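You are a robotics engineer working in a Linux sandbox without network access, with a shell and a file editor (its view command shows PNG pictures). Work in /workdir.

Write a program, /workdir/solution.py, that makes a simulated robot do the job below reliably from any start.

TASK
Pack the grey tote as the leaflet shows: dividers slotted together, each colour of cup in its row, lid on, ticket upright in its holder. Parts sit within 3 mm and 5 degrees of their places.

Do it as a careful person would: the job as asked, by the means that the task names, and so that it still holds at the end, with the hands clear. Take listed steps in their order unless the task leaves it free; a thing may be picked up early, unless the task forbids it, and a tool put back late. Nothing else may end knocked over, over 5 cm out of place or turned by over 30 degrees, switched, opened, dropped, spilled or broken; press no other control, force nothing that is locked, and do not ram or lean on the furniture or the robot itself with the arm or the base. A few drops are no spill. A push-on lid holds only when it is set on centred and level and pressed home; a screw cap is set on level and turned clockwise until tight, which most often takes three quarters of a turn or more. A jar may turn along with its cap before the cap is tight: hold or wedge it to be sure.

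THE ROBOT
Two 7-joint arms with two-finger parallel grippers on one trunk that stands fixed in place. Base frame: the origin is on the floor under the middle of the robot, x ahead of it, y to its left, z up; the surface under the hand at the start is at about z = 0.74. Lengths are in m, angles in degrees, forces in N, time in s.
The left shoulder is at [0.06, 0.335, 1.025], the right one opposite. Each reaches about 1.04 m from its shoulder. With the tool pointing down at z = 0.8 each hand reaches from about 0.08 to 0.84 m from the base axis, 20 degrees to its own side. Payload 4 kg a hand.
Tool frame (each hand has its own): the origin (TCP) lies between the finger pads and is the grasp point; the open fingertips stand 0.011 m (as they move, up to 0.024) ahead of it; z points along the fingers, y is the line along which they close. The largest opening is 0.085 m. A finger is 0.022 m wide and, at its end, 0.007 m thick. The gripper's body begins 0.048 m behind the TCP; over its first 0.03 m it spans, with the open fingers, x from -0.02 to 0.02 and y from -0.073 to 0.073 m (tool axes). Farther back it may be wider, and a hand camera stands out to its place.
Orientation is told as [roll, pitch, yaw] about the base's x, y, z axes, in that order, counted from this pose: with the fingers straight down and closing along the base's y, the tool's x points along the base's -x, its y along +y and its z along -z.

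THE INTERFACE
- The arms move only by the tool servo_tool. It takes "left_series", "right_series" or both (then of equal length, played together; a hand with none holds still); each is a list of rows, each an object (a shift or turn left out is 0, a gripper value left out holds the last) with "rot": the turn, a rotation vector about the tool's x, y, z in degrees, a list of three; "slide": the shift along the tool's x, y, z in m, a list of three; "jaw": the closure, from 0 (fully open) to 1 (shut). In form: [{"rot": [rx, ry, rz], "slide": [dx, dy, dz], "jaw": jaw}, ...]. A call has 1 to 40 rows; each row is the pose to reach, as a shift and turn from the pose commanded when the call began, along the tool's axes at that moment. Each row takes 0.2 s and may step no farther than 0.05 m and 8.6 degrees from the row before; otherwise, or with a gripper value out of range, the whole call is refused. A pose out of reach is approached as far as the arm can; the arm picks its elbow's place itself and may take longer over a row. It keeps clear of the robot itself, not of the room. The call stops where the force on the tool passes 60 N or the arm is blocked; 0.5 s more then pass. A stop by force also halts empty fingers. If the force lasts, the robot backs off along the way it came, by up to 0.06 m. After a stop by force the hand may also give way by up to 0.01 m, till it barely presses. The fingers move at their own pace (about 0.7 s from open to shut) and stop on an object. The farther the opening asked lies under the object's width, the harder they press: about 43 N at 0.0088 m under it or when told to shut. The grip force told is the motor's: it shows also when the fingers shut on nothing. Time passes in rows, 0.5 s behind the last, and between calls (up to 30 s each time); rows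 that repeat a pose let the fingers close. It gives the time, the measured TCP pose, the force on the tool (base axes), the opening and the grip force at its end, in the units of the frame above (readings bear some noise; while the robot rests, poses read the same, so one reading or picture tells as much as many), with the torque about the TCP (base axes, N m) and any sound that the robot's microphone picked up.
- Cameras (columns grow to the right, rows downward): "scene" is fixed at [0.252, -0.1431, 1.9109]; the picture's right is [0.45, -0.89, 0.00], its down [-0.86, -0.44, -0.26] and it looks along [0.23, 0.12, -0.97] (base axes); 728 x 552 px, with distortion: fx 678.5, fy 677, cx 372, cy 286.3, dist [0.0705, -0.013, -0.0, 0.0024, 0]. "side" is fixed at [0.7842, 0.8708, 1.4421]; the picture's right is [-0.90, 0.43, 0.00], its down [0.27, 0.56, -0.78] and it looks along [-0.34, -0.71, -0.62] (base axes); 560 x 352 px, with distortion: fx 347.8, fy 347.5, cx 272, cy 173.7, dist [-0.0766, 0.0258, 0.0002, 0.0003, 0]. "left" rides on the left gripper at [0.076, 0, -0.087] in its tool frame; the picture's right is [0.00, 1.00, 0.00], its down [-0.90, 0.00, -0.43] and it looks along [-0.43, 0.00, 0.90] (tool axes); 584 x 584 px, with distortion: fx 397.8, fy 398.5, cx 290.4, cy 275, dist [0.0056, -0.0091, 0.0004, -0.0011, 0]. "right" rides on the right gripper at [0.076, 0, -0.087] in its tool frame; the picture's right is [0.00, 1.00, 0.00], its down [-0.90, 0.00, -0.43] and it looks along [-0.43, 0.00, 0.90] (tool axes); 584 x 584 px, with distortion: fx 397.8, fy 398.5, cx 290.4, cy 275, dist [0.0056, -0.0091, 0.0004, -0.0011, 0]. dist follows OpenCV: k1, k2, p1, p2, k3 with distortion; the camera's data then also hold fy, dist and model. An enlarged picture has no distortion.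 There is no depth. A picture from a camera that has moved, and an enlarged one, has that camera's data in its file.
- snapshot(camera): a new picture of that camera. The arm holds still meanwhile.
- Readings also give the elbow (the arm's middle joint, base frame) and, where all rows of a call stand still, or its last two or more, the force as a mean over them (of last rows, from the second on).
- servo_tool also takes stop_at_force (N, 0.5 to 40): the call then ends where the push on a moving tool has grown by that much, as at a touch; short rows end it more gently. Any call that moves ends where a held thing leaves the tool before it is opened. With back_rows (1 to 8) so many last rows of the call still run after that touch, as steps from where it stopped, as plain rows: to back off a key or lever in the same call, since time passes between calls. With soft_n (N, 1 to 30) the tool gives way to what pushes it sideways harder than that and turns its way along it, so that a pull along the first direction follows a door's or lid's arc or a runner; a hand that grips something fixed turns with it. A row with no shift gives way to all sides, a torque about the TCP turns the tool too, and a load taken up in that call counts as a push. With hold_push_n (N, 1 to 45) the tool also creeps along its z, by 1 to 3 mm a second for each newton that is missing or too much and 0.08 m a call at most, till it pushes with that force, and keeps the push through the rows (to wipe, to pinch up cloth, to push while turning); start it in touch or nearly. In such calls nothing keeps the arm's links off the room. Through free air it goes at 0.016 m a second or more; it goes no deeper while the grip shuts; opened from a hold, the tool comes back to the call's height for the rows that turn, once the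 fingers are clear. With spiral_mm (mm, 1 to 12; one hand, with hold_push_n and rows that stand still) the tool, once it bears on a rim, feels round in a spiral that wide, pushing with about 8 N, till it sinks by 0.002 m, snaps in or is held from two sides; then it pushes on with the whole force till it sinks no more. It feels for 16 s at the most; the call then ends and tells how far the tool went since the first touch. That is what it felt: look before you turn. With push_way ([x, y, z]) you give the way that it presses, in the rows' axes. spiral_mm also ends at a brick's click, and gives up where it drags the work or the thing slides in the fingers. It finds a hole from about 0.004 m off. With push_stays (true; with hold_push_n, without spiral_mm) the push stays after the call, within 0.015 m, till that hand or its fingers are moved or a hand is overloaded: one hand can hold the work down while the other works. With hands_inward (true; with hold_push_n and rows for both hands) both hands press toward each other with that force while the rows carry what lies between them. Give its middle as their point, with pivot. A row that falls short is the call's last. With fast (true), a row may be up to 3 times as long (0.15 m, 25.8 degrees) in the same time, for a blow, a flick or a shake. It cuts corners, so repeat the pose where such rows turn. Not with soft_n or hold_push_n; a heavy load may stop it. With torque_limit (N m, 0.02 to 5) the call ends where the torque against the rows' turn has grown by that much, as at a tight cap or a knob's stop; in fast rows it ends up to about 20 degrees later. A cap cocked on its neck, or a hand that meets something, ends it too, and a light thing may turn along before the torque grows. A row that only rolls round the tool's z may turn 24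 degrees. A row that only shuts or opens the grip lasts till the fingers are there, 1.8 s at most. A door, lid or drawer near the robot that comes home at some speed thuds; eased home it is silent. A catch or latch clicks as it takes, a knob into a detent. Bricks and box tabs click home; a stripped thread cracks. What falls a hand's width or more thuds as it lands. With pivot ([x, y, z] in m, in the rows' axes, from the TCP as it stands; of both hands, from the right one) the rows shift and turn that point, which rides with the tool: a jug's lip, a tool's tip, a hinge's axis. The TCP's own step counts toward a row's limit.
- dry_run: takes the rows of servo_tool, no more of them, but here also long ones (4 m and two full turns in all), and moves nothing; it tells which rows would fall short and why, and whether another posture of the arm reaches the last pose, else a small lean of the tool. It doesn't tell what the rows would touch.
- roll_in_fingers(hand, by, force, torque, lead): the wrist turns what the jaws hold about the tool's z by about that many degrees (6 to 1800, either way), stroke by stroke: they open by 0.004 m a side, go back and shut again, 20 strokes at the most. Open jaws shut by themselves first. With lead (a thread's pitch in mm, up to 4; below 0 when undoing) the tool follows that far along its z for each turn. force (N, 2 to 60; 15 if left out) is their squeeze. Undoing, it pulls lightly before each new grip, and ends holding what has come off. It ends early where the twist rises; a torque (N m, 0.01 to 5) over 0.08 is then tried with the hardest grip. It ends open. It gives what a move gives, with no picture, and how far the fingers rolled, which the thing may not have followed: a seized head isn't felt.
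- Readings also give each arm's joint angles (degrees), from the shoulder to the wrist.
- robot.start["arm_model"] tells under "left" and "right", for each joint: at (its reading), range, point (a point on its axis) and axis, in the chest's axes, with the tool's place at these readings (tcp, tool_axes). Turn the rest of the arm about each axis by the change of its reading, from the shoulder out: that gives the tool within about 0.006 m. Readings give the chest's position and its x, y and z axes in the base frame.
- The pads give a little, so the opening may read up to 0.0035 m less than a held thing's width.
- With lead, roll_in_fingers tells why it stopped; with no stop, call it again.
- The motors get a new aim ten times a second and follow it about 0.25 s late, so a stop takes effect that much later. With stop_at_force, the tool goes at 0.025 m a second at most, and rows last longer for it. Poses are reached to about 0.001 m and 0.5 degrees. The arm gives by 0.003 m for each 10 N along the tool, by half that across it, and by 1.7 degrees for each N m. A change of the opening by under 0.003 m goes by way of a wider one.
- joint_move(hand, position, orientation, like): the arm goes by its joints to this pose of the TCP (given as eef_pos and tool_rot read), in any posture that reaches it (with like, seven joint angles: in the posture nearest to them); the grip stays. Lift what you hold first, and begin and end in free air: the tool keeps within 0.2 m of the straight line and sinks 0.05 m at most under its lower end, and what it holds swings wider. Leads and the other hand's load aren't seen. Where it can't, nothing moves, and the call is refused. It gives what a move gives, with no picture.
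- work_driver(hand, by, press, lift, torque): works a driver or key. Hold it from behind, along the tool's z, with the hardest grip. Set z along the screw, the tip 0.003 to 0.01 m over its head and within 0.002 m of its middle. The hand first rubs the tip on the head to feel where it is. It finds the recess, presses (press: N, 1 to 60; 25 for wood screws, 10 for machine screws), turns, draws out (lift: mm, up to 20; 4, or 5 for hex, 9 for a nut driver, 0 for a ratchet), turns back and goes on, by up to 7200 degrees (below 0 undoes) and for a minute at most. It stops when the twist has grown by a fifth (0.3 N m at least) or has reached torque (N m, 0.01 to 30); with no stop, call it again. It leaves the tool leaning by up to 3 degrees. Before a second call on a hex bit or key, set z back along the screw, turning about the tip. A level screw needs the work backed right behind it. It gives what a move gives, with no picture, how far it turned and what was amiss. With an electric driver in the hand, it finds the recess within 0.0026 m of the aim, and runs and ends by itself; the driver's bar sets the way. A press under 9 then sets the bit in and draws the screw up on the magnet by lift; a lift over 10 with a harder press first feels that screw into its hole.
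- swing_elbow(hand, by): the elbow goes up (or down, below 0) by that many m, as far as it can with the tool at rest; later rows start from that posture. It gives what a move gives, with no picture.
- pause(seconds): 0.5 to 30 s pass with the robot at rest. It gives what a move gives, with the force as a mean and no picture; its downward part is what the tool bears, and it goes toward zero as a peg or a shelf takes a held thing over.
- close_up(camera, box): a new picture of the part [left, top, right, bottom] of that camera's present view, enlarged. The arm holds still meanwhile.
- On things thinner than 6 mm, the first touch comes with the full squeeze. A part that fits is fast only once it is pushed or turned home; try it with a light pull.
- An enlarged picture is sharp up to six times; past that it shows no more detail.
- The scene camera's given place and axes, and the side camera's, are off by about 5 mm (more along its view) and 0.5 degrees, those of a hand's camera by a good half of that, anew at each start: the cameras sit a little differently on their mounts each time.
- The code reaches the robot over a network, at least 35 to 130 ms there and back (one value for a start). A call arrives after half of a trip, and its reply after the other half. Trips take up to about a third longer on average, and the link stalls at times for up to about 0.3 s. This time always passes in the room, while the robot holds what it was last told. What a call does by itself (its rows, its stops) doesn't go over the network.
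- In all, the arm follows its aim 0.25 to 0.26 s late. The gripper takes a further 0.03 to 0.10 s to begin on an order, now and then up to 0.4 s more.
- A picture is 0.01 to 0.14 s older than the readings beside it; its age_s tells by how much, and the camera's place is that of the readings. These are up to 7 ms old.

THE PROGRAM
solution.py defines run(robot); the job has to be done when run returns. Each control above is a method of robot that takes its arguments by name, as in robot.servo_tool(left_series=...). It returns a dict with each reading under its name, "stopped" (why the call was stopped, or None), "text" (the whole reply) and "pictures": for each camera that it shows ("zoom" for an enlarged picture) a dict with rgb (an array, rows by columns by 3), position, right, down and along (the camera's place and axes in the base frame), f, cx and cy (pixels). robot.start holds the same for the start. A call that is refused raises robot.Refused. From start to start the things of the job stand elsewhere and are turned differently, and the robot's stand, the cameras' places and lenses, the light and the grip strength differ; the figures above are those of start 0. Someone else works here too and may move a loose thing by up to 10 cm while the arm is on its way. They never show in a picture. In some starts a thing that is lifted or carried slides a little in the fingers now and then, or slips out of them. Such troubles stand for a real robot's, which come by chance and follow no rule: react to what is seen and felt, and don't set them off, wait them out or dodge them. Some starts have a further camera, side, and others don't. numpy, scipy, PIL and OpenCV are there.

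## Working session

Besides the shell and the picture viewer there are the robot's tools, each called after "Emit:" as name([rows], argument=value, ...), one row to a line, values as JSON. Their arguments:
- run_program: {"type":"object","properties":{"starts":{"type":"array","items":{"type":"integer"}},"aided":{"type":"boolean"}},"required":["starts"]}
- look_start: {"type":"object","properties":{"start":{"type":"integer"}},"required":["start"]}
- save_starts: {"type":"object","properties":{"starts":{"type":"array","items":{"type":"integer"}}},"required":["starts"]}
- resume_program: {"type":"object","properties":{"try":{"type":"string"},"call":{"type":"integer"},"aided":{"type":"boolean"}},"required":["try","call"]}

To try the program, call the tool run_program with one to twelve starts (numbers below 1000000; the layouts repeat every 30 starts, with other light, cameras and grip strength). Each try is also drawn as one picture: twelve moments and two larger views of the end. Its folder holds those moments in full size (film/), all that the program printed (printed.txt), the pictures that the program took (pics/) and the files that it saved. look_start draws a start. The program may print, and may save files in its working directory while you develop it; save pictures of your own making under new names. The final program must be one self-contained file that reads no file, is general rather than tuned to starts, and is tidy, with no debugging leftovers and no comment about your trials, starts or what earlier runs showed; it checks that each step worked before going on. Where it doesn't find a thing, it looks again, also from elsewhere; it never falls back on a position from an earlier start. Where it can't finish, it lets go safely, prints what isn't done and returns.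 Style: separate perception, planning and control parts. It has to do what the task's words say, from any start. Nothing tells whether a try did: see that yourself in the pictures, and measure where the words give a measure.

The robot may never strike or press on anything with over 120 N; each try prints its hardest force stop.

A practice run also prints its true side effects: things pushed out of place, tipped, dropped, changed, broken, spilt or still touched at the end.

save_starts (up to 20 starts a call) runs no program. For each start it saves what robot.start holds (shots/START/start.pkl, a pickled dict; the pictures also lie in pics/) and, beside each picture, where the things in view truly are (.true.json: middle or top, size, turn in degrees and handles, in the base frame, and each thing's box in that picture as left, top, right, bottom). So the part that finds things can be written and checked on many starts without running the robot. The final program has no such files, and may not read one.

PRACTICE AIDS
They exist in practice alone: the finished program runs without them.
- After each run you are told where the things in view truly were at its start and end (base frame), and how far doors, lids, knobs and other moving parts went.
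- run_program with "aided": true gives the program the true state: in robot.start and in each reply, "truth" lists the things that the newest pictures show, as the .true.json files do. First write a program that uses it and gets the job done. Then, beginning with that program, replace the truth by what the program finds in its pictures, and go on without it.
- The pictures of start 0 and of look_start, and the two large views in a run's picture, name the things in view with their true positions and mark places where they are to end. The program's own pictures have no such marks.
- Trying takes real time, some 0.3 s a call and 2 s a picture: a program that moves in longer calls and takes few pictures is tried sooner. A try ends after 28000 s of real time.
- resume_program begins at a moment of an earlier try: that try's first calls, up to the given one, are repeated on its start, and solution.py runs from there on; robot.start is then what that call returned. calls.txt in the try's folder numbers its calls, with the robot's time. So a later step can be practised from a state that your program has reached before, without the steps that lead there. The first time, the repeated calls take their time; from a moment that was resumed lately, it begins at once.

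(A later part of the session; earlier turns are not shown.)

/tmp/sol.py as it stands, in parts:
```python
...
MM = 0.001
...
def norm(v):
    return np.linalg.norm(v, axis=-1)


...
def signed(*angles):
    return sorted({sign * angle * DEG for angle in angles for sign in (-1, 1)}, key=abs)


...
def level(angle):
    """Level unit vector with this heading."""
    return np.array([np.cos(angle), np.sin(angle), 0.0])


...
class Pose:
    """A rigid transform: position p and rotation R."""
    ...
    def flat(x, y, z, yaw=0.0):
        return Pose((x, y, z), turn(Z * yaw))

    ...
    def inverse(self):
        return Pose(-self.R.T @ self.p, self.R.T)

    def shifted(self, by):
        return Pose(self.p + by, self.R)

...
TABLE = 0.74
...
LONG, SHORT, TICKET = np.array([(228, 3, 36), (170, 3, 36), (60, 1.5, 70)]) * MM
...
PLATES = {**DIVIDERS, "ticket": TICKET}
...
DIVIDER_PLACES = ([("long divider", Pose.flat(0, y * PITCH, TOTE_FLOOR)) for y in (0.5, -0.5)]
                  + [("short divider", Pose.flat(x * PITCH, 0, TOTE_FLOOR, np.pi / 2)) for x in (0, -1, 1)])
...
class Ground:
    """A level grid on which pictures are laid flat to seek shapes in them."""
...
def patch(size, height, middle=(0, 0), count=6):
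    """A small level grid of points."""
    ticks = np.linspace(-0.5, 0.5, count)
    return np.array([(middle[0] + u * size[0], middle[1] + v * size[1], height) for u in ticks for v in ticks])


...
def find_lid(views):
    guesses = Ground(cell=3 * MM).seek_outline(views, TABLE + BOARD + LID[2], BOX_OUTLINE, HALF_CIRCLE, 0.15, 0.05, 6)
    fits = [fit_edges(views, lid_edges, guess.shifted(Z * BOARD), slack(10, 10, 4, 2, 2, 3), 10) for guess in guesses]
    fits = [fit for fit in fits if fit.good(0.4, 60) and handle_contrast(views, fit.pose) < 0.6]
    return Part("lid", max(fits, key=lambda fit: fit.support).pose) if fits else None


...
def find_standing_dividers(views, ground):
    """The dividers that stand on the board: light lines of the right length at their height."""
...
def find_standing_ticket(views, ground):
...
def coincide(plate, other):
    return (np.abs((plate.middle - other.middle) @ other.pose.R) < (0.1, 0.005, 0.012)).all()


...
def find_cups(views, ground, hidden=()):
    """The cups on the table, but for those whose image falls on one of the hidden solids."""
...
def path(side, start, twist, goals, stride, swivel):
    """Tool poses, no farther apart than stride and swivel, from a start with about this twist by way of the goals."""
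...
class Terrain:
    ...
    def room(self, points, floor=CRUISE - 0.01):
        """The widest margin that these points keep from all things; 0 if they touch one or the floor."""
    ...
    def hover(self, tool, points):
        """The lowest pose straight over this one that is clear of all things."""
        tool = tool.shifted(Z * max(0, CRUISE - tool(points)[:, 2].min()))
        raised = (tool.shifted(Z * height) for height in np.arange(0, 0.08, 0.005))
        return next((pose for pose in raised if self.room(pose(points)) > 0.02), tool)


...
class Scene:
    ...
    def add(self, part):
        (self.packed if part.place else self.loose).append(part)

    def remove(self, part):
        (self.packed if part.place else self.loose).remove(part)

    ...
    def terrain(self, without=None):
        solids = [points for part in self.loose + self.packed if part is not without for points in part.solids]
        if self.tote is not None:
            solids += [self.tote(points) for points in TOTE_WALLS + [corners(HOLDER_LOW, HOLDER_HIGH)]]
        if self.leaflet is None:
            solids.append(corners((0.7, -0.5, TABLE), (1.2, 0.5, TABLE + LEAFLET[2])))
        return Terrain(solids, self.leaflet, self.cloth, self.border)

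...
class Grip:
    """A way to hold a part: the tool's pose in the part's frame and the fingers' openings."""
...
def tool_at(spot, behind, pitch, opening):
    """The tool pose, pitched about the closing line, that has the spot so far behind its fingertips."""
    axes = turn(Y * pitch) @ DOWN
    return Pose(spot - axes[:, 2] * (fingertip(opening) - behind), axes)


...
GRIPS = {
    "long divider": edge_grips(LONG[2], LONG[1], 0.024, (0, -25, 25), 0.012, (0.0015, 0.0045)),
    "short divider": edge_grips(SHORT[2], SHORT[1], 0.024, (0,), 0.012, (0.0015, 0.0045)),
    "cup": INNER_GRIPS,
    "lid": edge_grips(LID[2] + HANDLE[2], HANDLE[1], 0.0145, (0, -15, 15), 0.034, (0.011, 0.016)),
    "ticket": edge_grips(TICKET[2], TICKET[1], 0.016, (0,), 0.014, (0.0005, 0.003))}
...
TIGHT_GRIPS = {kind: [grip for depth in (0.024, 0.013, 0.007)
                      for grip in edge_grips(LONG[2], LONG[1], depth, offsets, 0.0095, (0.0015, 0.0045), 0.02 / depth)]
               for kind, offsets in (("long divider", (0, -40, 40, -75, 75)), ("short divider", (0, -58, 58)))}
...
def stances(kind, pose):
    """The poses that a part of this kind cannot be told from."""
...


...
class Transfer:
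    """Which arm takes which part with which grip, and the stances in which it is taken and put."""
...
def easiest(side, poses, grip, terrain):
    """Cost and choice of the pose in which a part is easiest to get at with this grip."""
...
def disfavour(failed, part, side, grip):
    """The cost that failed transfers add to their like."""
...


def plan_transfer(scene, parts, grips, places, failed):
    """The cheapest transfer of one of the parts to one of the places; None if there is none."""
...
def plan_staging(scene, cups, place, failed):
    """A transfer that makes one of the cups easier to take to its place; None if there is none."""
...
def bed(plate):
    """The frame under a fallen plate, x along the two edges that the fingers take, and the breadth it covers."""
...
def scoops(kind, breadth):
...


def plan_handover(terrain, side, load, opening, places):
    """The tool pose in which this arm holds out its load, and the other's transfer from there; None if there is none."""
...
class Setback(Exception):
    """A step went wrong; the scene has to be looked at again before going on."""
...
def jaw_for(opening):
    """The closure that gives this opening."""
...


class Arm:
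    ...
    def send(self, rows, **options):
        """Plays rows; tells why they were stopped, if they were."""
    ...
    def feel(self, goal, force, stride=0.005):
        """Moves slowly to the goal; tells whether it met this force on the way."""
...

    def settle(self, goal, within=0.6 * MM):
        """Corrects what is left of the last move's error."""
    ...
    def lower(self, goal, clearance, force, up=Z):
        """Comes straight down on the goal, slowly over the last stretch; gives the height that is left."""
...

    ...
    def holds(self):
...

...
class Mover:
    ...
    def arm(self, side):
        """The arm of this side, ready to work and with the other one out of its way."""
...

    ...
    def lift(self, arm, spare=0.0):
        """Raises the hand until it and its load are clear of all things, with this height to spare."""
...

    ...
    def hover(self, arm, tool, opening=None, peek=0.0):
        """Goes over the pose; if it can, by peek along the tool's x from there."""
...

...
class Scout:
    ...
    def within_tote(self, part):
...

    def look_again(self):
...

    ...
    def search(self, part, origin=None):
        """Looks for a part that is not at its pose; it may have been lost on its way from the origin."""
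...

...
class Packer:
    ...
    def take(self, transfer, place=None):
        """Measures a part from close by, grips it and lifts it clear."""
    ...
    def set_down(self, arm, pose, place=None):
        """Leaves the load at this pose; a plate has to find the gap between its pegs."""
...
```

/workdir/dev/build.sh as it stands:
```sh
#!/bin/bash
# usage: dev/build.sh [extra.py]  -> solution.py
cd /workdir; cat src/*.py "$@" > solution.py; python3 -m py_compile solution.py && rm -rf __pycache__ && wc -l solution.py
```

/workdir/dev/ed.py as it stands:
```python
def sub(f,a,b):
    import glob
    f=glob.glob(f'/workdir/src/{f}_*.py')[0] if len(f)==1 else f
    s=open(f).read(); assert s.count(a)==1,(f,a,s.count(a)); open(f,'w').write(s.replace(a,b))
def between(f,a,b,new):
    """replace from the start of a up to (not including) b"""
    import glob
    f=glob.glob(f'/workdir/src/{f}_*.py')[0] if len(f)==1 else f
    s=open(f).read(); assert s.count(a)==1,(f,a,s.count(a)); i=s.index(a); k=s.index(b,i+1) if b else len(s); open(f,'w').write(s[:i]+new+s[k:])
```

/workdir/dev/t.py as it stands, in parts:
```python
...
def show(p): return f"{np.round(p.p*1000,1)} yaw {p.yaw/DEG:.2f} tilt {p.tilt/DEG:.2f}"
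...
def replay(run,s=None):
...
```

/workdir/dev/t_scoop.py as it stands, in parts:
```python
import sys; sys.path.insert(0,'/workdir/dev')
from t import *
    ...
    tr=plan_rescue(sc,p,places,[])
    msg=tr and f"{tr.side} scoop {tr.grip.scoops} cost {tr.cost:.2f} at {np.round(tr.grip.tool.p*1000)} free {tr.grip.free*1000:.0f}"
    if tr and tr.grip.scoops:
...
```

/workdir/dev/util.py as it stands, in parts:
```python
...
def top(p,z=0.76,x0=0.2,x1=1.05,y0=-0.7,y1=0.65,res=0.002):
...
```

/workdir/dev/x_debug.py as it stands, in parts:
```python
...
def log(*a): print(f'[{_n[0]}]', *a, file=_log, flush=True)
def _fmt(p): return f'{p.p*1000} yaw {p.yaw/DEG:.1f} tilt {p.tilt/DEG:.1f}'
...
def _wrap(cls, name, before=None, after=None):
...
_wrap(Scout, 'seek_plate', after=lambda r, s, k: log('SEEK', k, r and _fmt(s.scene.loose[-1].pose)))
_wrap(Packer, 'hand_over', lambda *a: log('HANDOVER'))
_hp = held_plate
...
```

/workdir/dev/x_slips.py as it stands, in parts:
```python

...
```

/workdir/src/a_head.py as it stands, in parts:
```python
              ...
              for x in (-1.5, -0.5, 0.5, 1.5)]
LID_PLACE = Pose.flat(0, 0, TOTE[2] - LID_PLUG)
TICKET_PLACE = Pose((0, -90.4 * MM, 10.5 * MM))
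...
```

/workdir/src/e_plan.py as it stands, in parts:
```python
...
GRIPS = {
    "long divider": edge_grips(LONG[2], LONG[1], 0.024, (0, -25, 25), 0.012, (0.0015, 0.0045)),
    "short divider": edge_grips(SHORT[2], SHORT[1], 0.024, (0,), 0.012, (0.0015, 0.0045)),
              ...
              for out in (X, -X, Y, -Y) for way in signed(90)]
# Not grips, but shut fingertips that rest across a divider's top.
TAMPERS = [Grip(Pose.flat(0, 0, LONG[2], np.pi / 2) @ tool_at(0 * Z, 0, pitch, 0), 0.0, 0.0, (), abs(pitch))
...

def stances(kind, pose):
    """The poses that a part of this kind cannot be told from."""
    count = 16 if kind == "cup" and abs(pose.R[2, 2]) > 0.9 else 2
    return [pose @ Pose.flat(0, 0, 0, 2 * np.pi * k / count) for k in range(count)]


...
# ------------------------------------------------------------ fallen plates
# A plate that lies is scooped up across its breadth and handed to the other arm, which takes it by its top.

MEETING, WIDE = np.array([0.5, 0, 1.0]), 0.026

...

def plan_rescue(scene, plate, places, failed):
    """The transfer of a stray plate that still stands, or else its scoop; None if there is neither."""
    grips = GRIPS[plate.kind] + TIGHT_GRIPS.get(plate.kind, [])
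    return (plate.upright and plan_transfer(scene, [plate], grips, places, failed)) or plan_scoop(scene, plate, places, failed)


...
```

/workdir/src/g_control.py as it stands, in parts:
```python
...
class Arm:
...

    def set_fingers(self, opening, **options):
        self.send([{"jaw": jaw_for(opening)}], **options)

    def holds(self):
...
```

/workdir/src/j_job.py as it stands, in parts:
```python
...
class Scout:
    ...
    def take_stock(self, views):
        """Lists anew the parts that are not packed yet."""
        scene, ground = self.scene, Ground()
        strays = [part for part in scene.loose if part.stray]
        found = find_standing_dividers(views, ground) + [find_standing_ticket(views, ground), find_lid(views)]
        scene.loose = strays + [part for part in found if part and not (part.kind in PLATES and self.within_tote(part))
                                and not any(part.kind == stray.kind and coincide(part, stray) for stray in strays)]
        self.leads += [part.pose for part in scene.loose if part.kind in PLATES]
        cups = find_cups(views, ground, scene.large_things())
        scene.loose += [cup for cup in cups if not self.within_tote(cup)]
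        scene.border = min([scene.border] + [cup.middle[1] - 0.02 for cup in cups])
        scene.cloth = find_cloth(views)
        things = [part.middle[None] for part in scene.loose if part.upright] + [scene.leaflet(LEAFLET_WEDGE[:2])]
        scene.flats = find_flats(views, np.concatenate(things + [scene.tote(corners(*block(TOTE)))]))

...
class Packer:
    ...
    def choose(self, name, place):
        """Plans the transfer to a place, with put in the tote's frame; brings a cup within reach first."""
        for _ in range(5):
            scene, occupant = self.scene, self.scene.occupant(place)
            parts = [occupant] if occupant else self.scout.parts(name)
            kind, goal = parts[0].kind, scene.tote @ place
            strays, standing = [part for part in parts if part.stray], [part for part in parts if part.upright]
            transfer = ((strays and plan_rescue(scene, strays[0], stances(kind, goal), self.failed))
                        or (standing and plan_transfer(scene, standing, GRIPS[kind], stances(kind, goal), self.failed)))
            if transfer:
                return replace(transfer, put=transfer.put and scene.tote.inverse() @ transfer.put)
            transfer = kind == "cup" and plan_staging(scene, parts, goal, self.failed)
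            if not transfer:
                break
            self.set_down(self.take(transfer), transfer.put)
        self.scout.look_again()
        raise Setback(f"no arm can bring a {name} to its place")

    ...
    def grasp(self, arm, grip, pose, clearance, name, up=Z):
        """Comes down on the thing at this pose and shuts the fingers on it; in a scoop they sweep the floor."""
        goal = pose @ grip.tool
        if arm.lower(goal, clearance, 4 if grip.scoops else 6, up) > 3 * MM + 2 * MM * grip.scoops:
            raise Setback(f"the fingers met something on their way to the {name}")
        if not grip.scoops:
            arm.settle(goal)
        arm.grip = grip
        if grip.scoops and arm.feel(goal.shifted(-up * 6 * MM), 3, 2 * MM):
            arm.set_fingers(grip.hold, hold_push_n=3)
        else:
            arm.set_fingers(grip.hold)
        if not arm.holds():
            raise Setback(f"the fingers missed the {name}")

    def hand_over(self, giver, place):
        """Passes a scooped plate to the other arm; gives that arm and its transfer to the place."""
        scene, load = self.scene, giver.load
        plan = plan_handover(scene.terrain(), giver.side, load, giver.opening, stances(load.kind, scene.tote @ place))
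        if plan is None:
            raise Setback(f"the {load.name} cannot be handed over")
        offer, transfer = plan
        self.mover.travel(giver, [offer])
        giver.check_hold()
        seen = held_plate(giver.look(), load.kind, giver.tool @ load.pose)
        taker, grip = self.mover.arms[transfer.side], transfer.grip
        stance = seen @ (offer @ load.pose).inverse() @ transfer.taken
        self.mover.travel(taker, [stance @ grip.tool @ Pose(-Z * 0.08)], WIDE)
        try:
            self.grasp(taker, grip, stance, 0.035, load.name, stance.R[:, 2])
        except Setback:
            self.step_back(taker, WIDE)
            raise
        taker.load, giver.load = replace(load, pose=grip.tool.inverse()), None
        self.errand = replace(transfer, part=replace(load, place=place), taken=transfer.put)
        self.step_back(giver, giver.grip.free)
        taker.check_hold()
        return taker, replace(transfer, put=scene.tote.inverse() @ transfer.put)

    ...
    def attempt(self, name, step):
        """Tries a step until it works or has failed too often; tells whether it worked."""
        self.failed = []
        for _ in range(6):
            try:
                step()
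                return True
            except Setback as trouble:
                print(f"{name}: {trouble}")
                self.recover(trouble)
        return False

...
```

View /workdir/v/a.png

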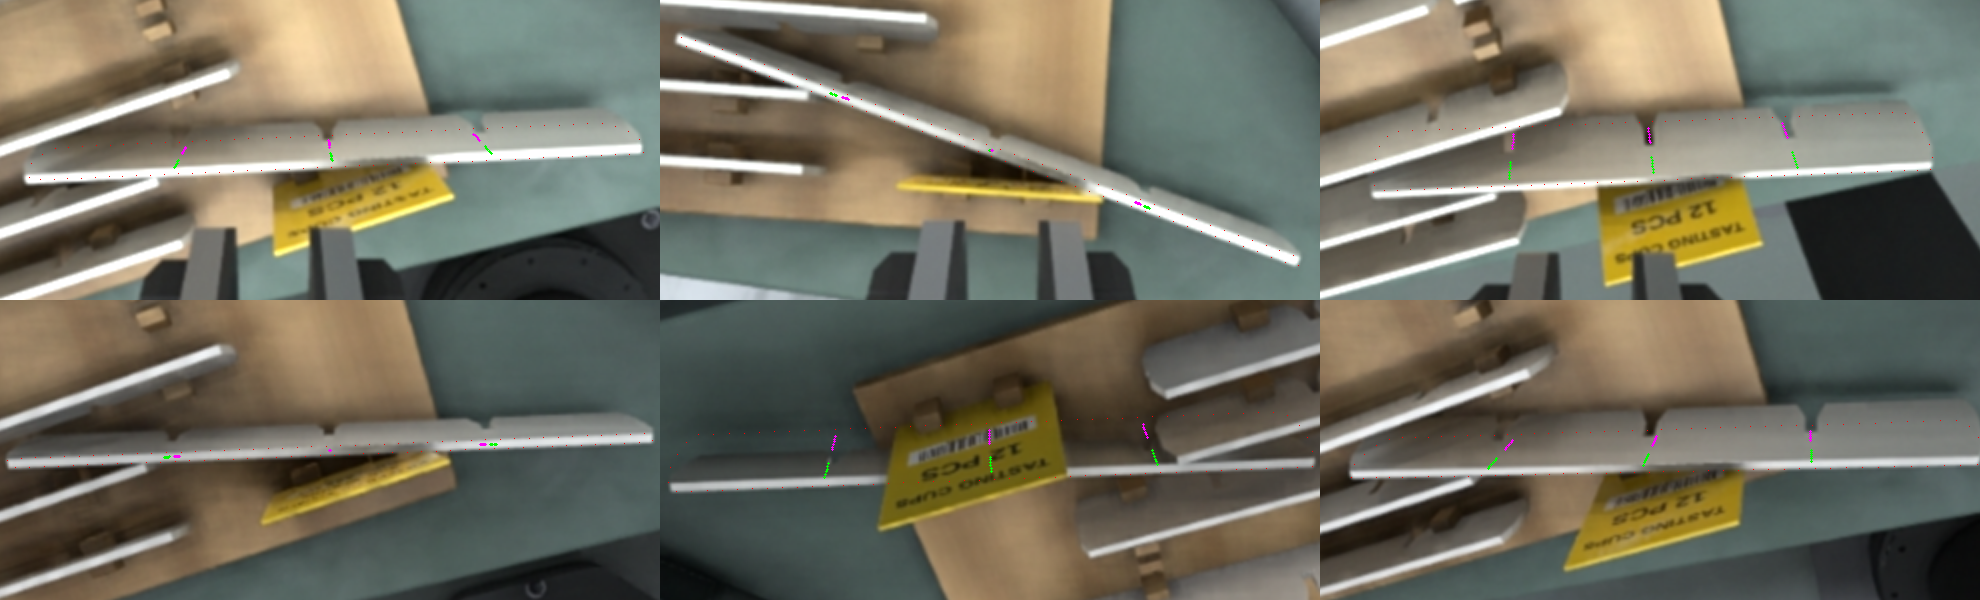

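```bash
cd /workdir && python3 - <<'E'
import sys; sys.path.insert(0,'dev')
from ed import *
between('e','# Not grips, but shut','def stances(','''# Not grips, but shut fingertips that rest on a spot, or across a divider's top.
RAKES = [Grip(tool_at(0 * Z, 0, pitch, 0), 0.0, 0.0, (), abs(pitch)) for pitch in signed(0, 10, 20)]
TAMPERS = [replace(grip, tool=Pose.flat(0, 0, LONG[2], np.pi / 2) @ grip.tool) for grip in RAKES]


''')
between('e','def plan_rescue(',None,'''def scoop_options(terrain, plate, under, breadth, failed=()):
    """The scoops for which there is room over this bed, the cheapest first."""
    options = [Transfer(easiest(side, [stance.shifted(Z * 5 * MM)], grip, terrain)[0] + grip.cost
                        + 3 * disfavour(failed, plate, side, grip), side, plate, grip, stance, None)
               for side in SHOULDERS for grip in scoops(plate.kind, round(breadth / 0.004) * 0.004)
               for stance in stances(plate.kind, under) if breadth > grip.reads[0]]
    return sorted((option for option in options if option.cost < np.inf), key=lambda option: option.cost)


def plan_rake(terrain, plate, failed):
    """A drag with the shut fingertips that lays a plate where it can be scooped up; None if there is none."""
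    under, breadth = bed(plate)
    size = TICKET[::-1] if plate.kind == "ticket" else PLATES[plate.kind]
    rise = (plate.middle - under.p)[2]
    spot = Pose.flat(*(plate.middle + Z * rise * min(1, 0.02 / breadth)), under.yaw)
    ways = signed(90) if breadth < 0.6 * size[2] else signed(90, 45, 135, 0, 180)
    for length, way in itertools.product((0.02, 0.033, 0.046), ways):
        shift = level(under.yaw + way) * length
        foot = under.shifted(shift + Z * 5 * MM)(patch(size[::2], 0, count=40))
        if terrain.room(foot, TABLE) and scoop_options(terrain, plate, under.shifted(shift), size[2]):
            rakes = [Transfer(max(easiest(side, [start.shifted(shift * share)], grip, terrain)[0] for share in (0, 0.5, 1))
                              + grip.cost + disfavour(failed, plate, side, grip), side, plate, grip, start, start.shifted(shift))
                     for side in SHOULDERS for grip in RAKES for offset in (0, -0.25, 0.25)
                     for start in stances(plate.kind, spot @ Pose(X * offset * size[0]))]
            best = min(rakes, key=lambda rake: rake.cost + 40 * norm(rake.taken.p - spot.p))
            if best.cost < np.inf:
                return best
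    return None


def plan_rescue(scene, plate, places, failed):
    """A stray plate's transfer by its top, or else its scoop, or else a rake; None if there is none of them."""
    terrain, (under, breadth) = scene.terrain(without=plate), bed(plate)
    grips = GRIPS[plate.kind] + TIGHT_GRIPS.get(plate.kind, [])
    return ((plate.upright and plan_transfer(scene, [plate], grips, places, failed))
            or next((scoop for scoop in scoop_options(terrain, plate, under, breadth, failed)
                     if plan_handover(terrain, scoop.side, scoop.load, breadth, places)), None)
            or plan_rake(terrain, plate, failed))
''')
sub('e','''# A plate that lies is scooped up across its breadth and handed to the other arm, which takes it by its top.
''','''# A plate that lies is scooped up across its breadth and handed to the other arm, which takes it by its top.
# One that leaves no room for that, or stands upside down, is first raked into the open.
''')
sub('g','''    def set_fingers(self, opening, **options):
        self.send([{"jaw": jaw_for(opening)}], **options)
''','''    def drag(self, by, force):
        """Moves level while it presses down."""
        rows = [{"slide": (by @ self.aim.R * share).tolist()} for share in np.linspace(0.1, 1, 10)]
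        self.send(rows, hold_push_n=force, push_way=(-Z @ self.aim.R).tolist())

    def set_fingers(self, opening):
        self.send([{"jaw": jaw_for(opening)}])
''')
between('j','        """Comes down on the thing at this pose and shuts','        if not arm.holds():\n            raise Setback(f"the fingers missed','''        """Comes down on the thing at this pose and shuts the fingers on it; for a scoop they feel for the floor."""
        goal = pose @ grip.tool
        if arm.lower(goal, clearance, 6, up) > 3 * MM:
            raise Setback(f"the fingers met something on their way to the {name}")
        if grip.scoops:
            arm.feel(goal.shifted(-up * 6 * MM), 3, 2 * MM)
        else:
            arm.settle(goal)
        arm.grip = grip
        arm.set_fingers(grip.hold)
''')
between('j','            if transfer:\n                return replace(transfer, put=transfer.put and','        self.scout.look_again()\n        raise Setback(f"no arm','''            if transfer and transfer.grip in RAKES:
                self.rake(transfer)
            elif transfer:
                return replace(transfer, put=transfer.put and scene.tote.inverse() @ transfer.put)
            elif transfer := kind == "cup" and plan_staging(scene, parts, goal, self.failed):
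                self.set_down(self.take(transfer), transfer.put)
            else:
                break
''')
sub('j','''        """Plans the transfer to a place, with put in the tote's frame; brings a cup within reach first."""''','''        """Plans the transfer to a place, with put in the tote's frame; first shifts a part that is hard to get at."""''')
sub('j','''    def hand_over(self, giver, place):''','''    def rake(self, transfer):
        """Drags a stray plate along under the shut fingertips, and finds it again."""
        self.errand, arm, plate = transfer, self.mover.arm(transfer.side), transfer.part
        goal, shift = transfer.taken @ transfer.grip.tool, transfer.put.p - transfer.taken.p
        self.mover.hover(arm, goal, 0.0)
        arm.lower(goal.shifted(-Z * 8 * MM), 0.03, 3)
        arm.drag(shift, 4)
        self.mover.lift(arm)
        self.scene.remove(plate)
        self.scout.search(replace(plate, pose=plate.pose.shifted(shift)))

    def hand_over(self, giver, place):''')
between('j','        """Lists anew the parts that are not packed yet."""','        cups = find_cups(','''        """Lists anew the parts that are not packed yet; plates are easily overlooked, so the known ones are kept."""
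        scene, ground = self.scene, Ground()
        scene.loose = [part for part in scene.loose if part.kind in PLATES] + list(filter(None, [find_lid(views)]))
        for plate in filter(None, find_standing_dividers(views, ground) + [find_standing_ticket(views, ground)]):
            known = [part for part in scene.loose + scene.packed if part.kind == plate.kind]
            if len(known) < COUNTS[plate.kind] and not self.within_tote(plate) \\
                    and not any(coincide(plate, other) for other in known):
                scene.add(plate)
                self.leads.append(plate.pose)
''')
sub('a','''LID_PLACE = Pose.flat''','''COUNTS = {"long divider": 2, "short divider": 3, "ticket": 1}
LID_PLACE = Pose.flat''')
sub('j','''        for _ in range(6):
            try:
                step()''','''        for _ in range(8):
            try:
                step()''')
sub('dev/x_debug.py',"_wrap(Packer, 'hand_over'","_wrap(Packer, 'rake', lambda s, t: log('RAKE', t.side, _fmt(t.taken), (t.put.p - t.taken.p) * 1000))\n_wrap(Packer, 'hand_over'")
sub('dev/t_scoop.py',"scoop {tr.grip.scoops}","scoop {tr.grip.scoops} rake {tr.grip in RAKES and np.round((tr.put.p-tr.taken.p)*1000)}")
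E
python3 dev/t_scoop.py | grep "rim\|None"; python3 - <<'E'
import sys; sys.path.insert(0,'/workdir/dev')
from t import *
for s,i in ((141,25),(122,26)):
    sc=replay('022',s)[i].scene; p=[p for p in sc.loose if p.kind=='long divider' and p.pose.tilt>.2][0]; p.stray=True; t=time.time()
    tr=plan_rescue(sc,p,stances(p.kind,sc.tote@DIVIDER_PLACES[0][1]),[]); print(s,show(p.pose),tr and (tr.side,tr.grip in RAKES,tr.cost,show(tr.taken),tr.put and np.round((tr.put.p-tr.taken.p)*1000)),time.time()-t)
E
dev/build.sh dev/x_debug.py dev/x_slips.py
```

```text
141 short divider rim 76 again 0.0 right scoop False rake [-14.  14.   0.] cost 0.75 at [ 0.  0. 24.] free 0 1s
147 short divider rim 0 again 0.0 right scoop False rake [-46.   3.   0.] cost 1.14 at [ 0.  0. 24.] free 0 1s
141 [457.9 212.4 783.5] yaw -101.33 tilt 167.01 None 0.16663670539855957
122 [568.4 365.7 764.1] yaw 89.16 tilt 92.55 ('left', True, 0.39285714285714285, '[550.4 366.  764.6] yaw -90.84 tilt 0.00', array([14., 14.,  0.])) 0.713937520980835
2474 solution.py
```

Emit:
run_program(starts=[140,147,122,123,125,126])

```text
start 140: the program ran to its end; ended at 1848 s after 688 calls; force stops 0; side effects: none; picture: runs/023_start140/film.png
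truly, at the start (base frame, m): grey tote middle [0.527, 0.06, 0.769], turned 172.0 degrees; long divider middle [0.509, 0.413, 0.766], turned -91.0 degrees; long divider middle [0.535, 0.413, 0.766], turned -91.0 degrees; short divider middle [0.43, 0.452, 0.766], turned -91.0 degrees; short divider middle [0.456, 0.451, 0.766], turned -91.0 degrees; short divider middle [0.482, 0.414, 0.766], turned -91.0 degrees; white tasting cup middle [0.382, -0.438, 0.763], turned 15.0 degrees; white tasting cup middle [0.521, -0.208, 0.771], turned 106.0 degrees; white tasting cup middle [0.449, -0.099, 0.763], turned 75.0 degrees; white tasting cup middle [0.502, -0.486, 0.763], turned 117.0 degrees; green tasting cup middle [0.356, -0.211, 0.761], turned 76.0 degrees; green tasting cup middle [0.696, -0.097, 0.763], turned -4.0 degrees; green tasting cup middle [0.893, -0.32, 0.763], turned 179.0 degrees; green tasting cup middle [0.701, 0.031, 0.763], turned 82.0 degrees; blue tasting cup middle [0.686, -0.477, 0.761], turned -3.0 degrees; blue tasting cup middle [0.613, -0.293, 0.771], turned -31.0 degrees
truly, at the end (base frame, m): grey tote middle [0.53, 0.058, 0.769], turned 171.0 degrees; long divider middle [0.525, 0.026, 0.762], turned 171.0 degrees; long divider middle [0.534, 0.083, 0.762], turned 171.0 degrees; short divider middle [0.43, 0.452, 0.766], turned -91.0 degrees; short divider middle [0.456, 0.452, 0.766], turned -91.0 degrees; short divider middle [0.482, 0.412, 0.774], turned -92.0 degrees; white tasting cup middle [0.382, -0.438, 0.763], turned 15.0 degrees; white tasting cup middle [0.521, -0.208, 0.771], turned 106.0 degrees; white tasting cup middle [0.449, -0.099, 0.763], turned 75.0 degrees; white tasting cup middle [0.502, -0.486, 0.763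], turned 117.0 degrees; green tasting cup middle [0.356, -0.211, 0.761], turned 76.0 degrees; green tasting cup middle [0.696, -0.097, 0.763], turned -4.0 degrees; green tasting cup middle [0.893, -0.32, 0.763], turned 179.0 degrees; green tasting cup middle [0.701, 0.031, 0.763], turned 82.0 degrees; blue tasting cup middle [0.686, -0.477, 0.761], turned -3.0 degrees; blue tasting cup middle [0.613, -0.293, 0.771], turned -31.0 degrees
a long divider: injected
a long divider: injected
a short divider: injected
a short divider: no arm can bring a short divider to its place
a short divider: no arm can bring a short divider to its place
a short divider: the short divider is no longer where it was
a short divider: the short divider is no longer where it was
a short divider: no arm can bring a short divider to its place
a short divider: no arm can bring a short divider to its place
a short divider: no arm can bring a short divider to its place
Not done: a short divider, a short divider, a short divider, the ticket

start 147: the program ran to its end; ended at 3564 s after 1190 calls; force stops 0; side effects: none; picture: runs/023_start147/film.png
truly, at the start (base frame, m): grey tote middle [0.542, 0.039, 0.769], turned -91.0 degrees; long divider middle [0.481, 0.354, 0.766], turned -91.0 degrees; long divider middle [0.508, 0.353, 0.766], turned -91.0 degrees; short divider middle [0.403, 0.393, 0.766], turned -91.0 degrees; short divider middle [0.429, 0.393, 0.766], turned -91.0 degrees; short divider middle [0.455, 0.354, 0.766], turned -91.0 degrees; white tasting cup middle [0.614, -0.459, 0.763], turned -20.0 degrees; white tasting cup middle [0.439, -0.424, 0.771], turned -92.0 degrees; white tasting cup middle [0.388, -0.038, 0.763], turned -44.0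 degrees; white tasting cup middle [0.739, -0.444, 0.763], turned -69.0 degrees; green tasting cup middle [0.488, -0.241, 0.771], turned -93.0 degrees; green tasting cup middle [0.605, -0.24, 0.771], turned -96.0 degrees; green tasting cup middle [0.702, -0.199, 0.771], turned -3.0 degrees; green tasting cup middle [0.461, -0.133, 0.763], turned -130.0 degrees; blue tasting cup middle [0.37, -0.467, 0.763], turned -87.0 degrees; blue tasting cup middle [0.847, -0.252, 0.763], turned -56.0 degrees
truly, at the end (base frame, m): grey tote middle [0.542, 0.038, 0.769], turned -91.0 degrees; long divider middle [0.574, 0.037, 0.762], turned 89.0 degrees; long divider middle [0.529, 0.336, 0.755], turned -91.0 degrees; short divider middle [0.399, 0.392, 0.766], turned -91.0 degrees; short divider middle [0.426, 0.391, 0.766], turned -91.0 degrees; short divider middle [0.451, 0.353, 0.766], turned -91.0 degrees; white tasting cup middle [0.614, -0.459, 0.763], turned -20.0 degrees; white tasting cup middle [0.439, -0.424, 0.771], turned -92.0 degrees; white tasting cup middle [0.388, -0.038, 0.763], turned -44.0 degrees; white tasting cup middle [0.739, -0.444, 0.763], turned -69.0 degrees; green tasting cup middle [0.488, -0.241, 0.771], turned -93.0 degrees; green tasting cup middle [0.605, -0.24, 0.771], turned -96.0 degrees; green tasting cup middle [0.702, -0.199, 0.771], turned -3.0 degrees; green tasting cup middle [0.461, -0.133, 0.763], turned -130.0 degrees; blue tasting cup middle [0.37, -0.467, 0.763], turned -87.0 degrees; blue tasting cup middle [0.847, -0.252, 0.763], turned -56.0 degrees
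a long divider: injected
a long divider: no arm can bring a long divider to its place
a long divider: no arm can bring a long divider to its place
a long divider: no arm can bring a long divider to its place
a long divider: no arm can bring a long divider to its place
a long divider: no arm can bring a long divider to its place
a long divider: no arm can bring a long divider to its place
a long divider: no arm can bring a long divider to its place
a long divider: no arm can bring a long divider to its place
a long divider: no arm can bring a long divider to its place
a long divider: no arm can bring a long divider to its place
a long divider: no arm can bring a long divider to its place
a long divider: no arm can bring a long divider to its place
a long divider: no arm can bring a long divider to its place
a long divider: no arm can bring a long divider to its place
Not done: a long divider, a short divider, a short divider, a short divider, the ticket

start 122: the program ran to its end; ended at 682 s after 226 calls; force stops 0; side effects: none; picture: runs/023_start122/film.png
truly, at the start (base frame, m): grey tote middle [0.605, 0.057, 0.769], turned -102.0 degrees; long divider middle [0.52, 0.371, 0.766], turned -90.0 degrees; long divider middle [0.547, 0.371, 0.766], turned -90.0 degrees; short divider middle [0.44, 0.408, 0.766], turned -90.0 degrees; short divider middle [0.467, 0.408, 0.766], turned -90.0 degrees; short divider middle [0.494, 0.371, 0.766], turned -90.0 degrees; white tasting cup middle [0.705, -0.411, 0.771], turned -27.0 degrees; white tasting cup middle [0.534, -0.125, 0.761], turned 4.0 degrees; white tasting cup middle [0.446, 0.001, 0.763], turned -168.0 degrees; white tasting cup middle [0.541, -0.492, 0.763], turned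 -169.0 degrees; green tasting cup middle [0.636, -0.144, 0.763], turned 29.0 degrees; green tasting cup middle [0.625, -0.269, 0.771], turned 31.0 degrees; green tasting cup middle [0.559, -0.382, 0.771], turned 142.0 degrees; green tasting cup middle [0.459, -0.196, 0.771], turned -149.0 degrees; blue tasting cup middle [0.48, -0.421, 0.771], turned 2.0 degrees; blue tasting cup middle [0.707, -0.126, 0.763], turned 4.0 degrees
truly, at the end (base frame, m): grey tote middle [0.605, 0.057, 0.769], turned -102.0 degrees; long divider middle [0.514, 0.394, 0.763], turned -90.0 degrees; long divider middle [0.547, 0.371, 0.766], turned -90.0 degrees; short divider middle [0.441, 0.408, 0.766], turned -90.0 degrees; short divider middle [0.467, 0.408, 0.766], turned -90.0 degrees; short divider middle [0.494, 0.371, 0.766], turned -90.0 degrees; white tasting cup middle [0.705, -0.411, 0.771], turned -27.0 degrees; white tasting cup middle [0.534, -0.125, 0.761], turned 4.0 degrees; white tasting cup middle [0.446, 0.001, 0.763], turned -168.0 degrees; white tasting cup middle [0.541, -0.492, 0.763], turned -169.0 degrees; green tasting cup middle [0.636, -0.144, 0.763], turned 29.0 degrees; green tasting cup middle [0.625, -0.269, 0.771], turned 31.0 degrees; green tasting cup middle [0.559, -0.382, 0.771], turned 142.0 degrees; green tasting cup middle [0.459, -0.196, 0.771], turned -149.0 degrees; blue tasting cup middle [0.48, -0.421, 0.771], turned 2.0 degrees; blue tasting cup middle [0.707, -0.126, 0.763], turned 4.0 degrees
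a long divider: injected
a long divider: no arm can bring a long divider to its place
a long divider: no arm can bring a long divider to its place
a long divider: no arm can bring a long divider to its place
a long divider: no arm can bring a long divider to its place
a long divider: no arm can bring a long divider to its place
a long divider: no arm can bring a long divider to its place
a long divider: no arm can bring a long divider to its place
Not done: a long divider, a long divider, a short divider, a short divider, a short divider, the ticket

start 123: the program ran to its end; ended at 637 s after 215 calls; force stops 0; side effects: none; picture: runs/023_start123/film.png
truly, at the start (base frame, m): grey tote middle [0.566, -0.041, 0.769], turned -17.0 degrees; long divider middle [0.602, 0.313, 0.766], turned -94.0 degrees; long divider middle [0.629, 0.312, 0.766], turned -94.0 degrees; short divider middle [0.525, 0.356, 0.766], turned -94.0 degrees; short divider middle [0.552, 0.354, 0.766], turned -94.0 degrees; short divider middle [0.576, 0.315, 0.766], turned -94.0 degrees; white tasting cup middle [0.421, -0.266, 0.763], turned -87.0 degrees; white tasting cup middle [0.495, -0.42, 0.771], turned 161.0 degrees; white tasting cup middle [0.514, -0.588, 0.761], turned 11.0 degrees; white tasting cup middle [0.619, -0.573, 0.763], turned -66.0 degrees; green tasting cup middle [0.654, -0.341, 0.771], turned 152.0 degrees; green tasting cup middle [0.733, -0.592, 0.763], turned -172.0 degrees; green tasting cup middle [0.754, -0.482, 0.771], turned 60.0 degrees; green tasting cup middle [0.886, -0.372, 0.763], turned 68.0 degrees; blue tasting cup middle [0.636, -0.442, 0.771], turned 64.0 degrees; blue tasting cup middle [0.511, -0.242,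 0.763], turned 103.0 degrees
truly, at the end (base frame, m): grey tote middle [0.566, -0.041, 0.769], turned -17.0 degrees; long divider middle [0.603, 0.313, 0.766], turned -94.0 degrees; long divider middle [0.616, 0.315, 0.766], turned -94.0 degrees; short divider middle [0.526, 0.356, 0.766], turned -94.0 degrees; short divider middle [0.553, 0.354, 0.766], turned -94.0 degrees; short divider middle [0.577, 0.315, 0.766], turned -94.0 degrees; white tasting cup middle [0.421, -0.266, 0.763], turned -87.0 degrees; white tasting cup middle [0.495, -0.42, 0.771], turned 161.0 degrees; white tasting cup middle [0.514, -0.588, 0.761], turned 11.0 degrees; white tasting cup middle [0.619, -0.573, 0.763], turned -66.0 degrees; green tasting cup middle [0.654, -0.341, 0.771], turned 152.0 degrees; green tasting cup middle [0.733, -0.592, 0.763], turned -172.0 degrees; green tasting cup middle [0.754, -0.482, 0.771], turned 60.0 degrees; green tasting cup middle [0.886, -0.372, 0.763], turned 68.0 degrees; blue tasting cup middle [0.636, -0.442, 0.771], turned 64.0 degrees; blue tasting cup middle [0.511, -0.242, 0.763], turned 103.0 degrees
a long divider: injected
a long divider: no arm can bring a long divider to its place
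a long divider: no arm can bring a long divider to its place
a long divider: no arm can bring a long divider to its place
a long divider: no arm can bring a long divider to its place
a long divider: no arm can bring a long divider to its place
a long divider: no arm can bring a long divider to its place
a long divider: no arm can bring a long divider to its place
Not done: a long divider, a long divider, a short divider, a short divider, a short divider, the ticket

start 125: the program ran to its end; ended at 1112 s after 547 calls; force stops 0; side effects: none; picture: runs/023_start125/film.png
truly, at the start (base frame, m): grey tote middle [0.6, 0.063, 0.769], turned -168.0 degrees; long divider middle [0.584, 0.352, 0.766], turned -90.0 degrees; long divider middle [0.611, 0.352, 0.766], turned -90.0 degrees; short divider middle [0.505, 0.39, 0.766], turned -90.0 degrees; short divider middle [0.531, 0.39, 0.766], turned -90.0 degrees; short divider middle [0.558, 0.352, 0.766], turned -90.0 degrees; white tasting cup middle [0.52, -0.481, 0.763], turned -111.0 degrees; white tasting cup middle [0.656, -0.487, 0.763], turned 173.0 degrees; white tasting cup middle [0.509, -0.215, 0.771], turned 91.0 degrees; white tasting cup middle [0.793, -0.476, 0.763], turned -53.0 degrees; green tasting cup middle [0.455, -0.301, 0.761], turned -92.0 degrees; green tasting cup middle [0.789, -0.327, 0.771], turned -71.0 degrees; green tasting cup middle [0.563, -0.379, 0.771], turned -169.0 degrees; green tasting cup middle [0.785, -0.134, 0.763], turned -23.0 degrees; blue tasting cup middle [0.55, -0.114, 0.763], turned 145.0 degrees; blue tasting cup middle [0.788, 0.039, 0.763], turned 74.0 degrees
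truly, at the end (base frame, m): grey tote middle [0.603, 0.065, 0.769], turned -168.0 degrees; long divider middle [0.597, 0.09, 0.762], turned -168.0 degrees; long divider middle [0.609, 0.034, 0.762], turned -168.0 degrees; short divider middle [0.546, 0.05, 0.762], turned -78.0 degrees; short divider middle [0.661, 0.073, 0.762], turned 102.0 degrees; short divider middle [0.604, 0.062, 0.762], turned 102.0 degrees; white tasting cup middle [0.52, -0.481, 0.763], turned -111.0 degrees; white tasting cup middle [0.656, -0.487, 0.763], turned 173.0 degrees; white tasting cup middle [0.509, -0.215, 0.771], turned 91.0 degrees; white tasting cup middle [0.793, -0.476, 0.763], turned -53.0 degrees; green tasting cup middle [0.455, -0.301, 0.761], turned -92.0 degrees; green tasting cup middle [0.789, -0.327, 0.771], turned -71.0 degrees; green tasting cup middle [0.563, -0.379, 0.771], turned -169.0 degrees; green tasting cup middle [0.785, -0.134, 0.763], turned -23.0 degrees; blue tasting cup middle [0.55, -0.114, 0.763], turned 145.0 degrees; blue tasting cup middle [0.788, 0.039, 0.763], turned 74.0 degrees
a long divider: injected
a long divider: the fingers met something on their way to the long divider
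a long divider: injected
a short divider: injected
a short divider: injected
a short divider: injected
a short divider: the fingers met something on their way to the short divider
the ticket: injected
the ticket: the ticket is no longer where it was
the ticket: the fingers met something on their way to the ticket
the ticket: the fingers met something on their way to the ticket
the ticket: the fingers met something on their way to the ticket
the ticket: the fingers met something on their way to the ticket
the ticket: the ticket is no longer where it was
the ticket: the fingers met something on their way to the ticket
Not done: the ticket

start 126: the program ran to its end; ended at 1200 s after 522 calls; force stops 0; side effects: none; picture: runs/023_start126/film.png
truly, at the start (base frame, m): grey tote middle [0.687, -0.044, 0.769], turned 79.0 degrees; long divider middle [0.568, 0.267, 0.766], turned -91.0 degrees; long divider middle [0.595, 0.266, 0.766], turned -91.0 degrees; short divider middle [0.489, 0.306, 0.766], turned -91.0 degrees; short divider middle [0.516, 0.305, 0.766], turned -91.0 degrees; short divider middle [0.542, 0.267, 0.766], turned -91.0 degrees; white tasting cup middle [0.688, -0.294, 0.771], turned 31.0 degrees; white tasting cup middle [0.847, -0.589, 0.763], turned 78.0 degrees; white tasting cup middle [0.946, -0.404, 0.763], turned 86.0 degrees; white tasting cup middle [0.554, -0.39, 0.771], turned 160.0 degrees; green tasting cup middle [0.523, -0.113, 0.763], turned -54.0 degrees; green tasting cup middle [0.698, -0.589, 0.763], turned -62.0 degrees; green tasting cup middle [0.566, -0.475, 0.771], turned -142.0 degrees; green tasting cup middle [0.87, -0.44, 0.763], turned -99.0 degrees; blue tasting cup middle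 [0.507, -0.221, 0.763], turned 65.0 degrees; blue tasting cup middle [0.47, -0.494, 0.763], turned -85.0 degrees
truly, at the end (base frame, m): grey tote middle [0.689, -0.044, 0.769], turned 79.0 degrees; long divider middle [0.715, -0.049, 0.762], turned -101.0 degrees; long divider middle [0.658, -0.037, 0.762], turned -101.0 degrees; short divider middle [0.675, -0.1, 0.762], turned -11.0 degrees; short divider middle [0.535, 0.321, 0.766], turned -91.0 degrees; short divider middle [0.686, -0.043, 0.762], turned -11.0 degrees; white tasting cup middle [0.688, -0.294, 0.771], turned 31.0 degrees; white tasting cup middle [0.847, -0.589, 0.763], turned 78.0 degrees; white tasting cup middle [0.946, -0.404, 0.763], turned 86.0 degrees; white tasting cup middle [0.554, -0.39, 0.771], turned 160.0 degrees; green tasting cup middle [0.523, -0.113, 0.763], turned -54.0 degrees; green tasting cup middle [0.698, -0.589, 0.763], turned -62.0 degrees; green tasting cup middle [0.566, -0.475, 0.771], turned -142.0 degrees; green tasting cup middle [0.87, -0.44, 0.763], turned -99.0 degrees; blue tasting cup middle [0.507, -0.221, 0.763], turned 65.0 degrees; blue tasting cup middle [0.47, -0.494, 0.763], turned -85.0 degrees
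a long divider: injected
a long divider: injected
a long divider: the long divider slipped in the fingers
a short divider: injected
a short divider: the fingers missed the short divider
a short divider: the short divider is no longer where it was
a short divider: injected
a short divider: injected
a short divider: no arm can bring a short divider to its place
a short divider: no arm can bring a short divider to its place
a short divider: no arm can bring a short divider to its place
a short divider: no arm can bring a short divider to its place
a short divider: no arm can bring a short divider to its place
a short divider: no arm can bring a short divider to its place
a short divider: no arm can bring a short divider to its place
Not done: a short divider, the ticket
```

```bash
cd /workdir; ls; wc -l src/*.py dev/*.py; cat dev/build.sh; ls runs | tail -20
```

```text
dev
pics
runs
shots
solution.py
src
src_016
src_021
start0
v
   230 src/a_head.py
   317 src/b_view.py
   541 src/c_find.py
   526 src/e_plan.py
   227 src/g_control.py
   543 src/j_job.py
    48 dev/base.py
    48 dev/baseq.py
    47 dev/cal0.py
     6 dev/cal1.py
    27 dev/calx.py
    11 dev/desc.py
    13 dev/divbias.py
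    11 dev/drift.py
     9 dev/ed.py
    18 dev/m1.py
    17 dev/m2.py
    22 dev/meas.py
    18 dev/mont.py
    14 dev/resid.py
    19 dev/resid2.py
    54 dev/t.py
    24 dev/t_scoop.py
    17 dev/t_stray.py
    28 dev/util.py
    47 dev/x_collect.py
    72 dev/x_debug.py
    27 dev/x_drops.py
     5 dev/x_first.py
    19 dev/x_reach.py
    18 dev/x_slips.py
  3023 total
#!/bin/bash
# usage: dev/build.sh [extra.py]  -> solution.py
cd /workdir; cat src/*.py "$@" > solution.py; python3 -m py_compile solution.py && rm -rf __pycache__ && wc -l solution.py
019_start141
019_start144
019_start147
020_start144
021_start133
021_start134
021_start135
021_start144
021_start152
021_start161
022_start122
022_start140
022_start141
022_start147
023_start122
023_start123
023_start125
023_start126
023_start140
023_start147
```

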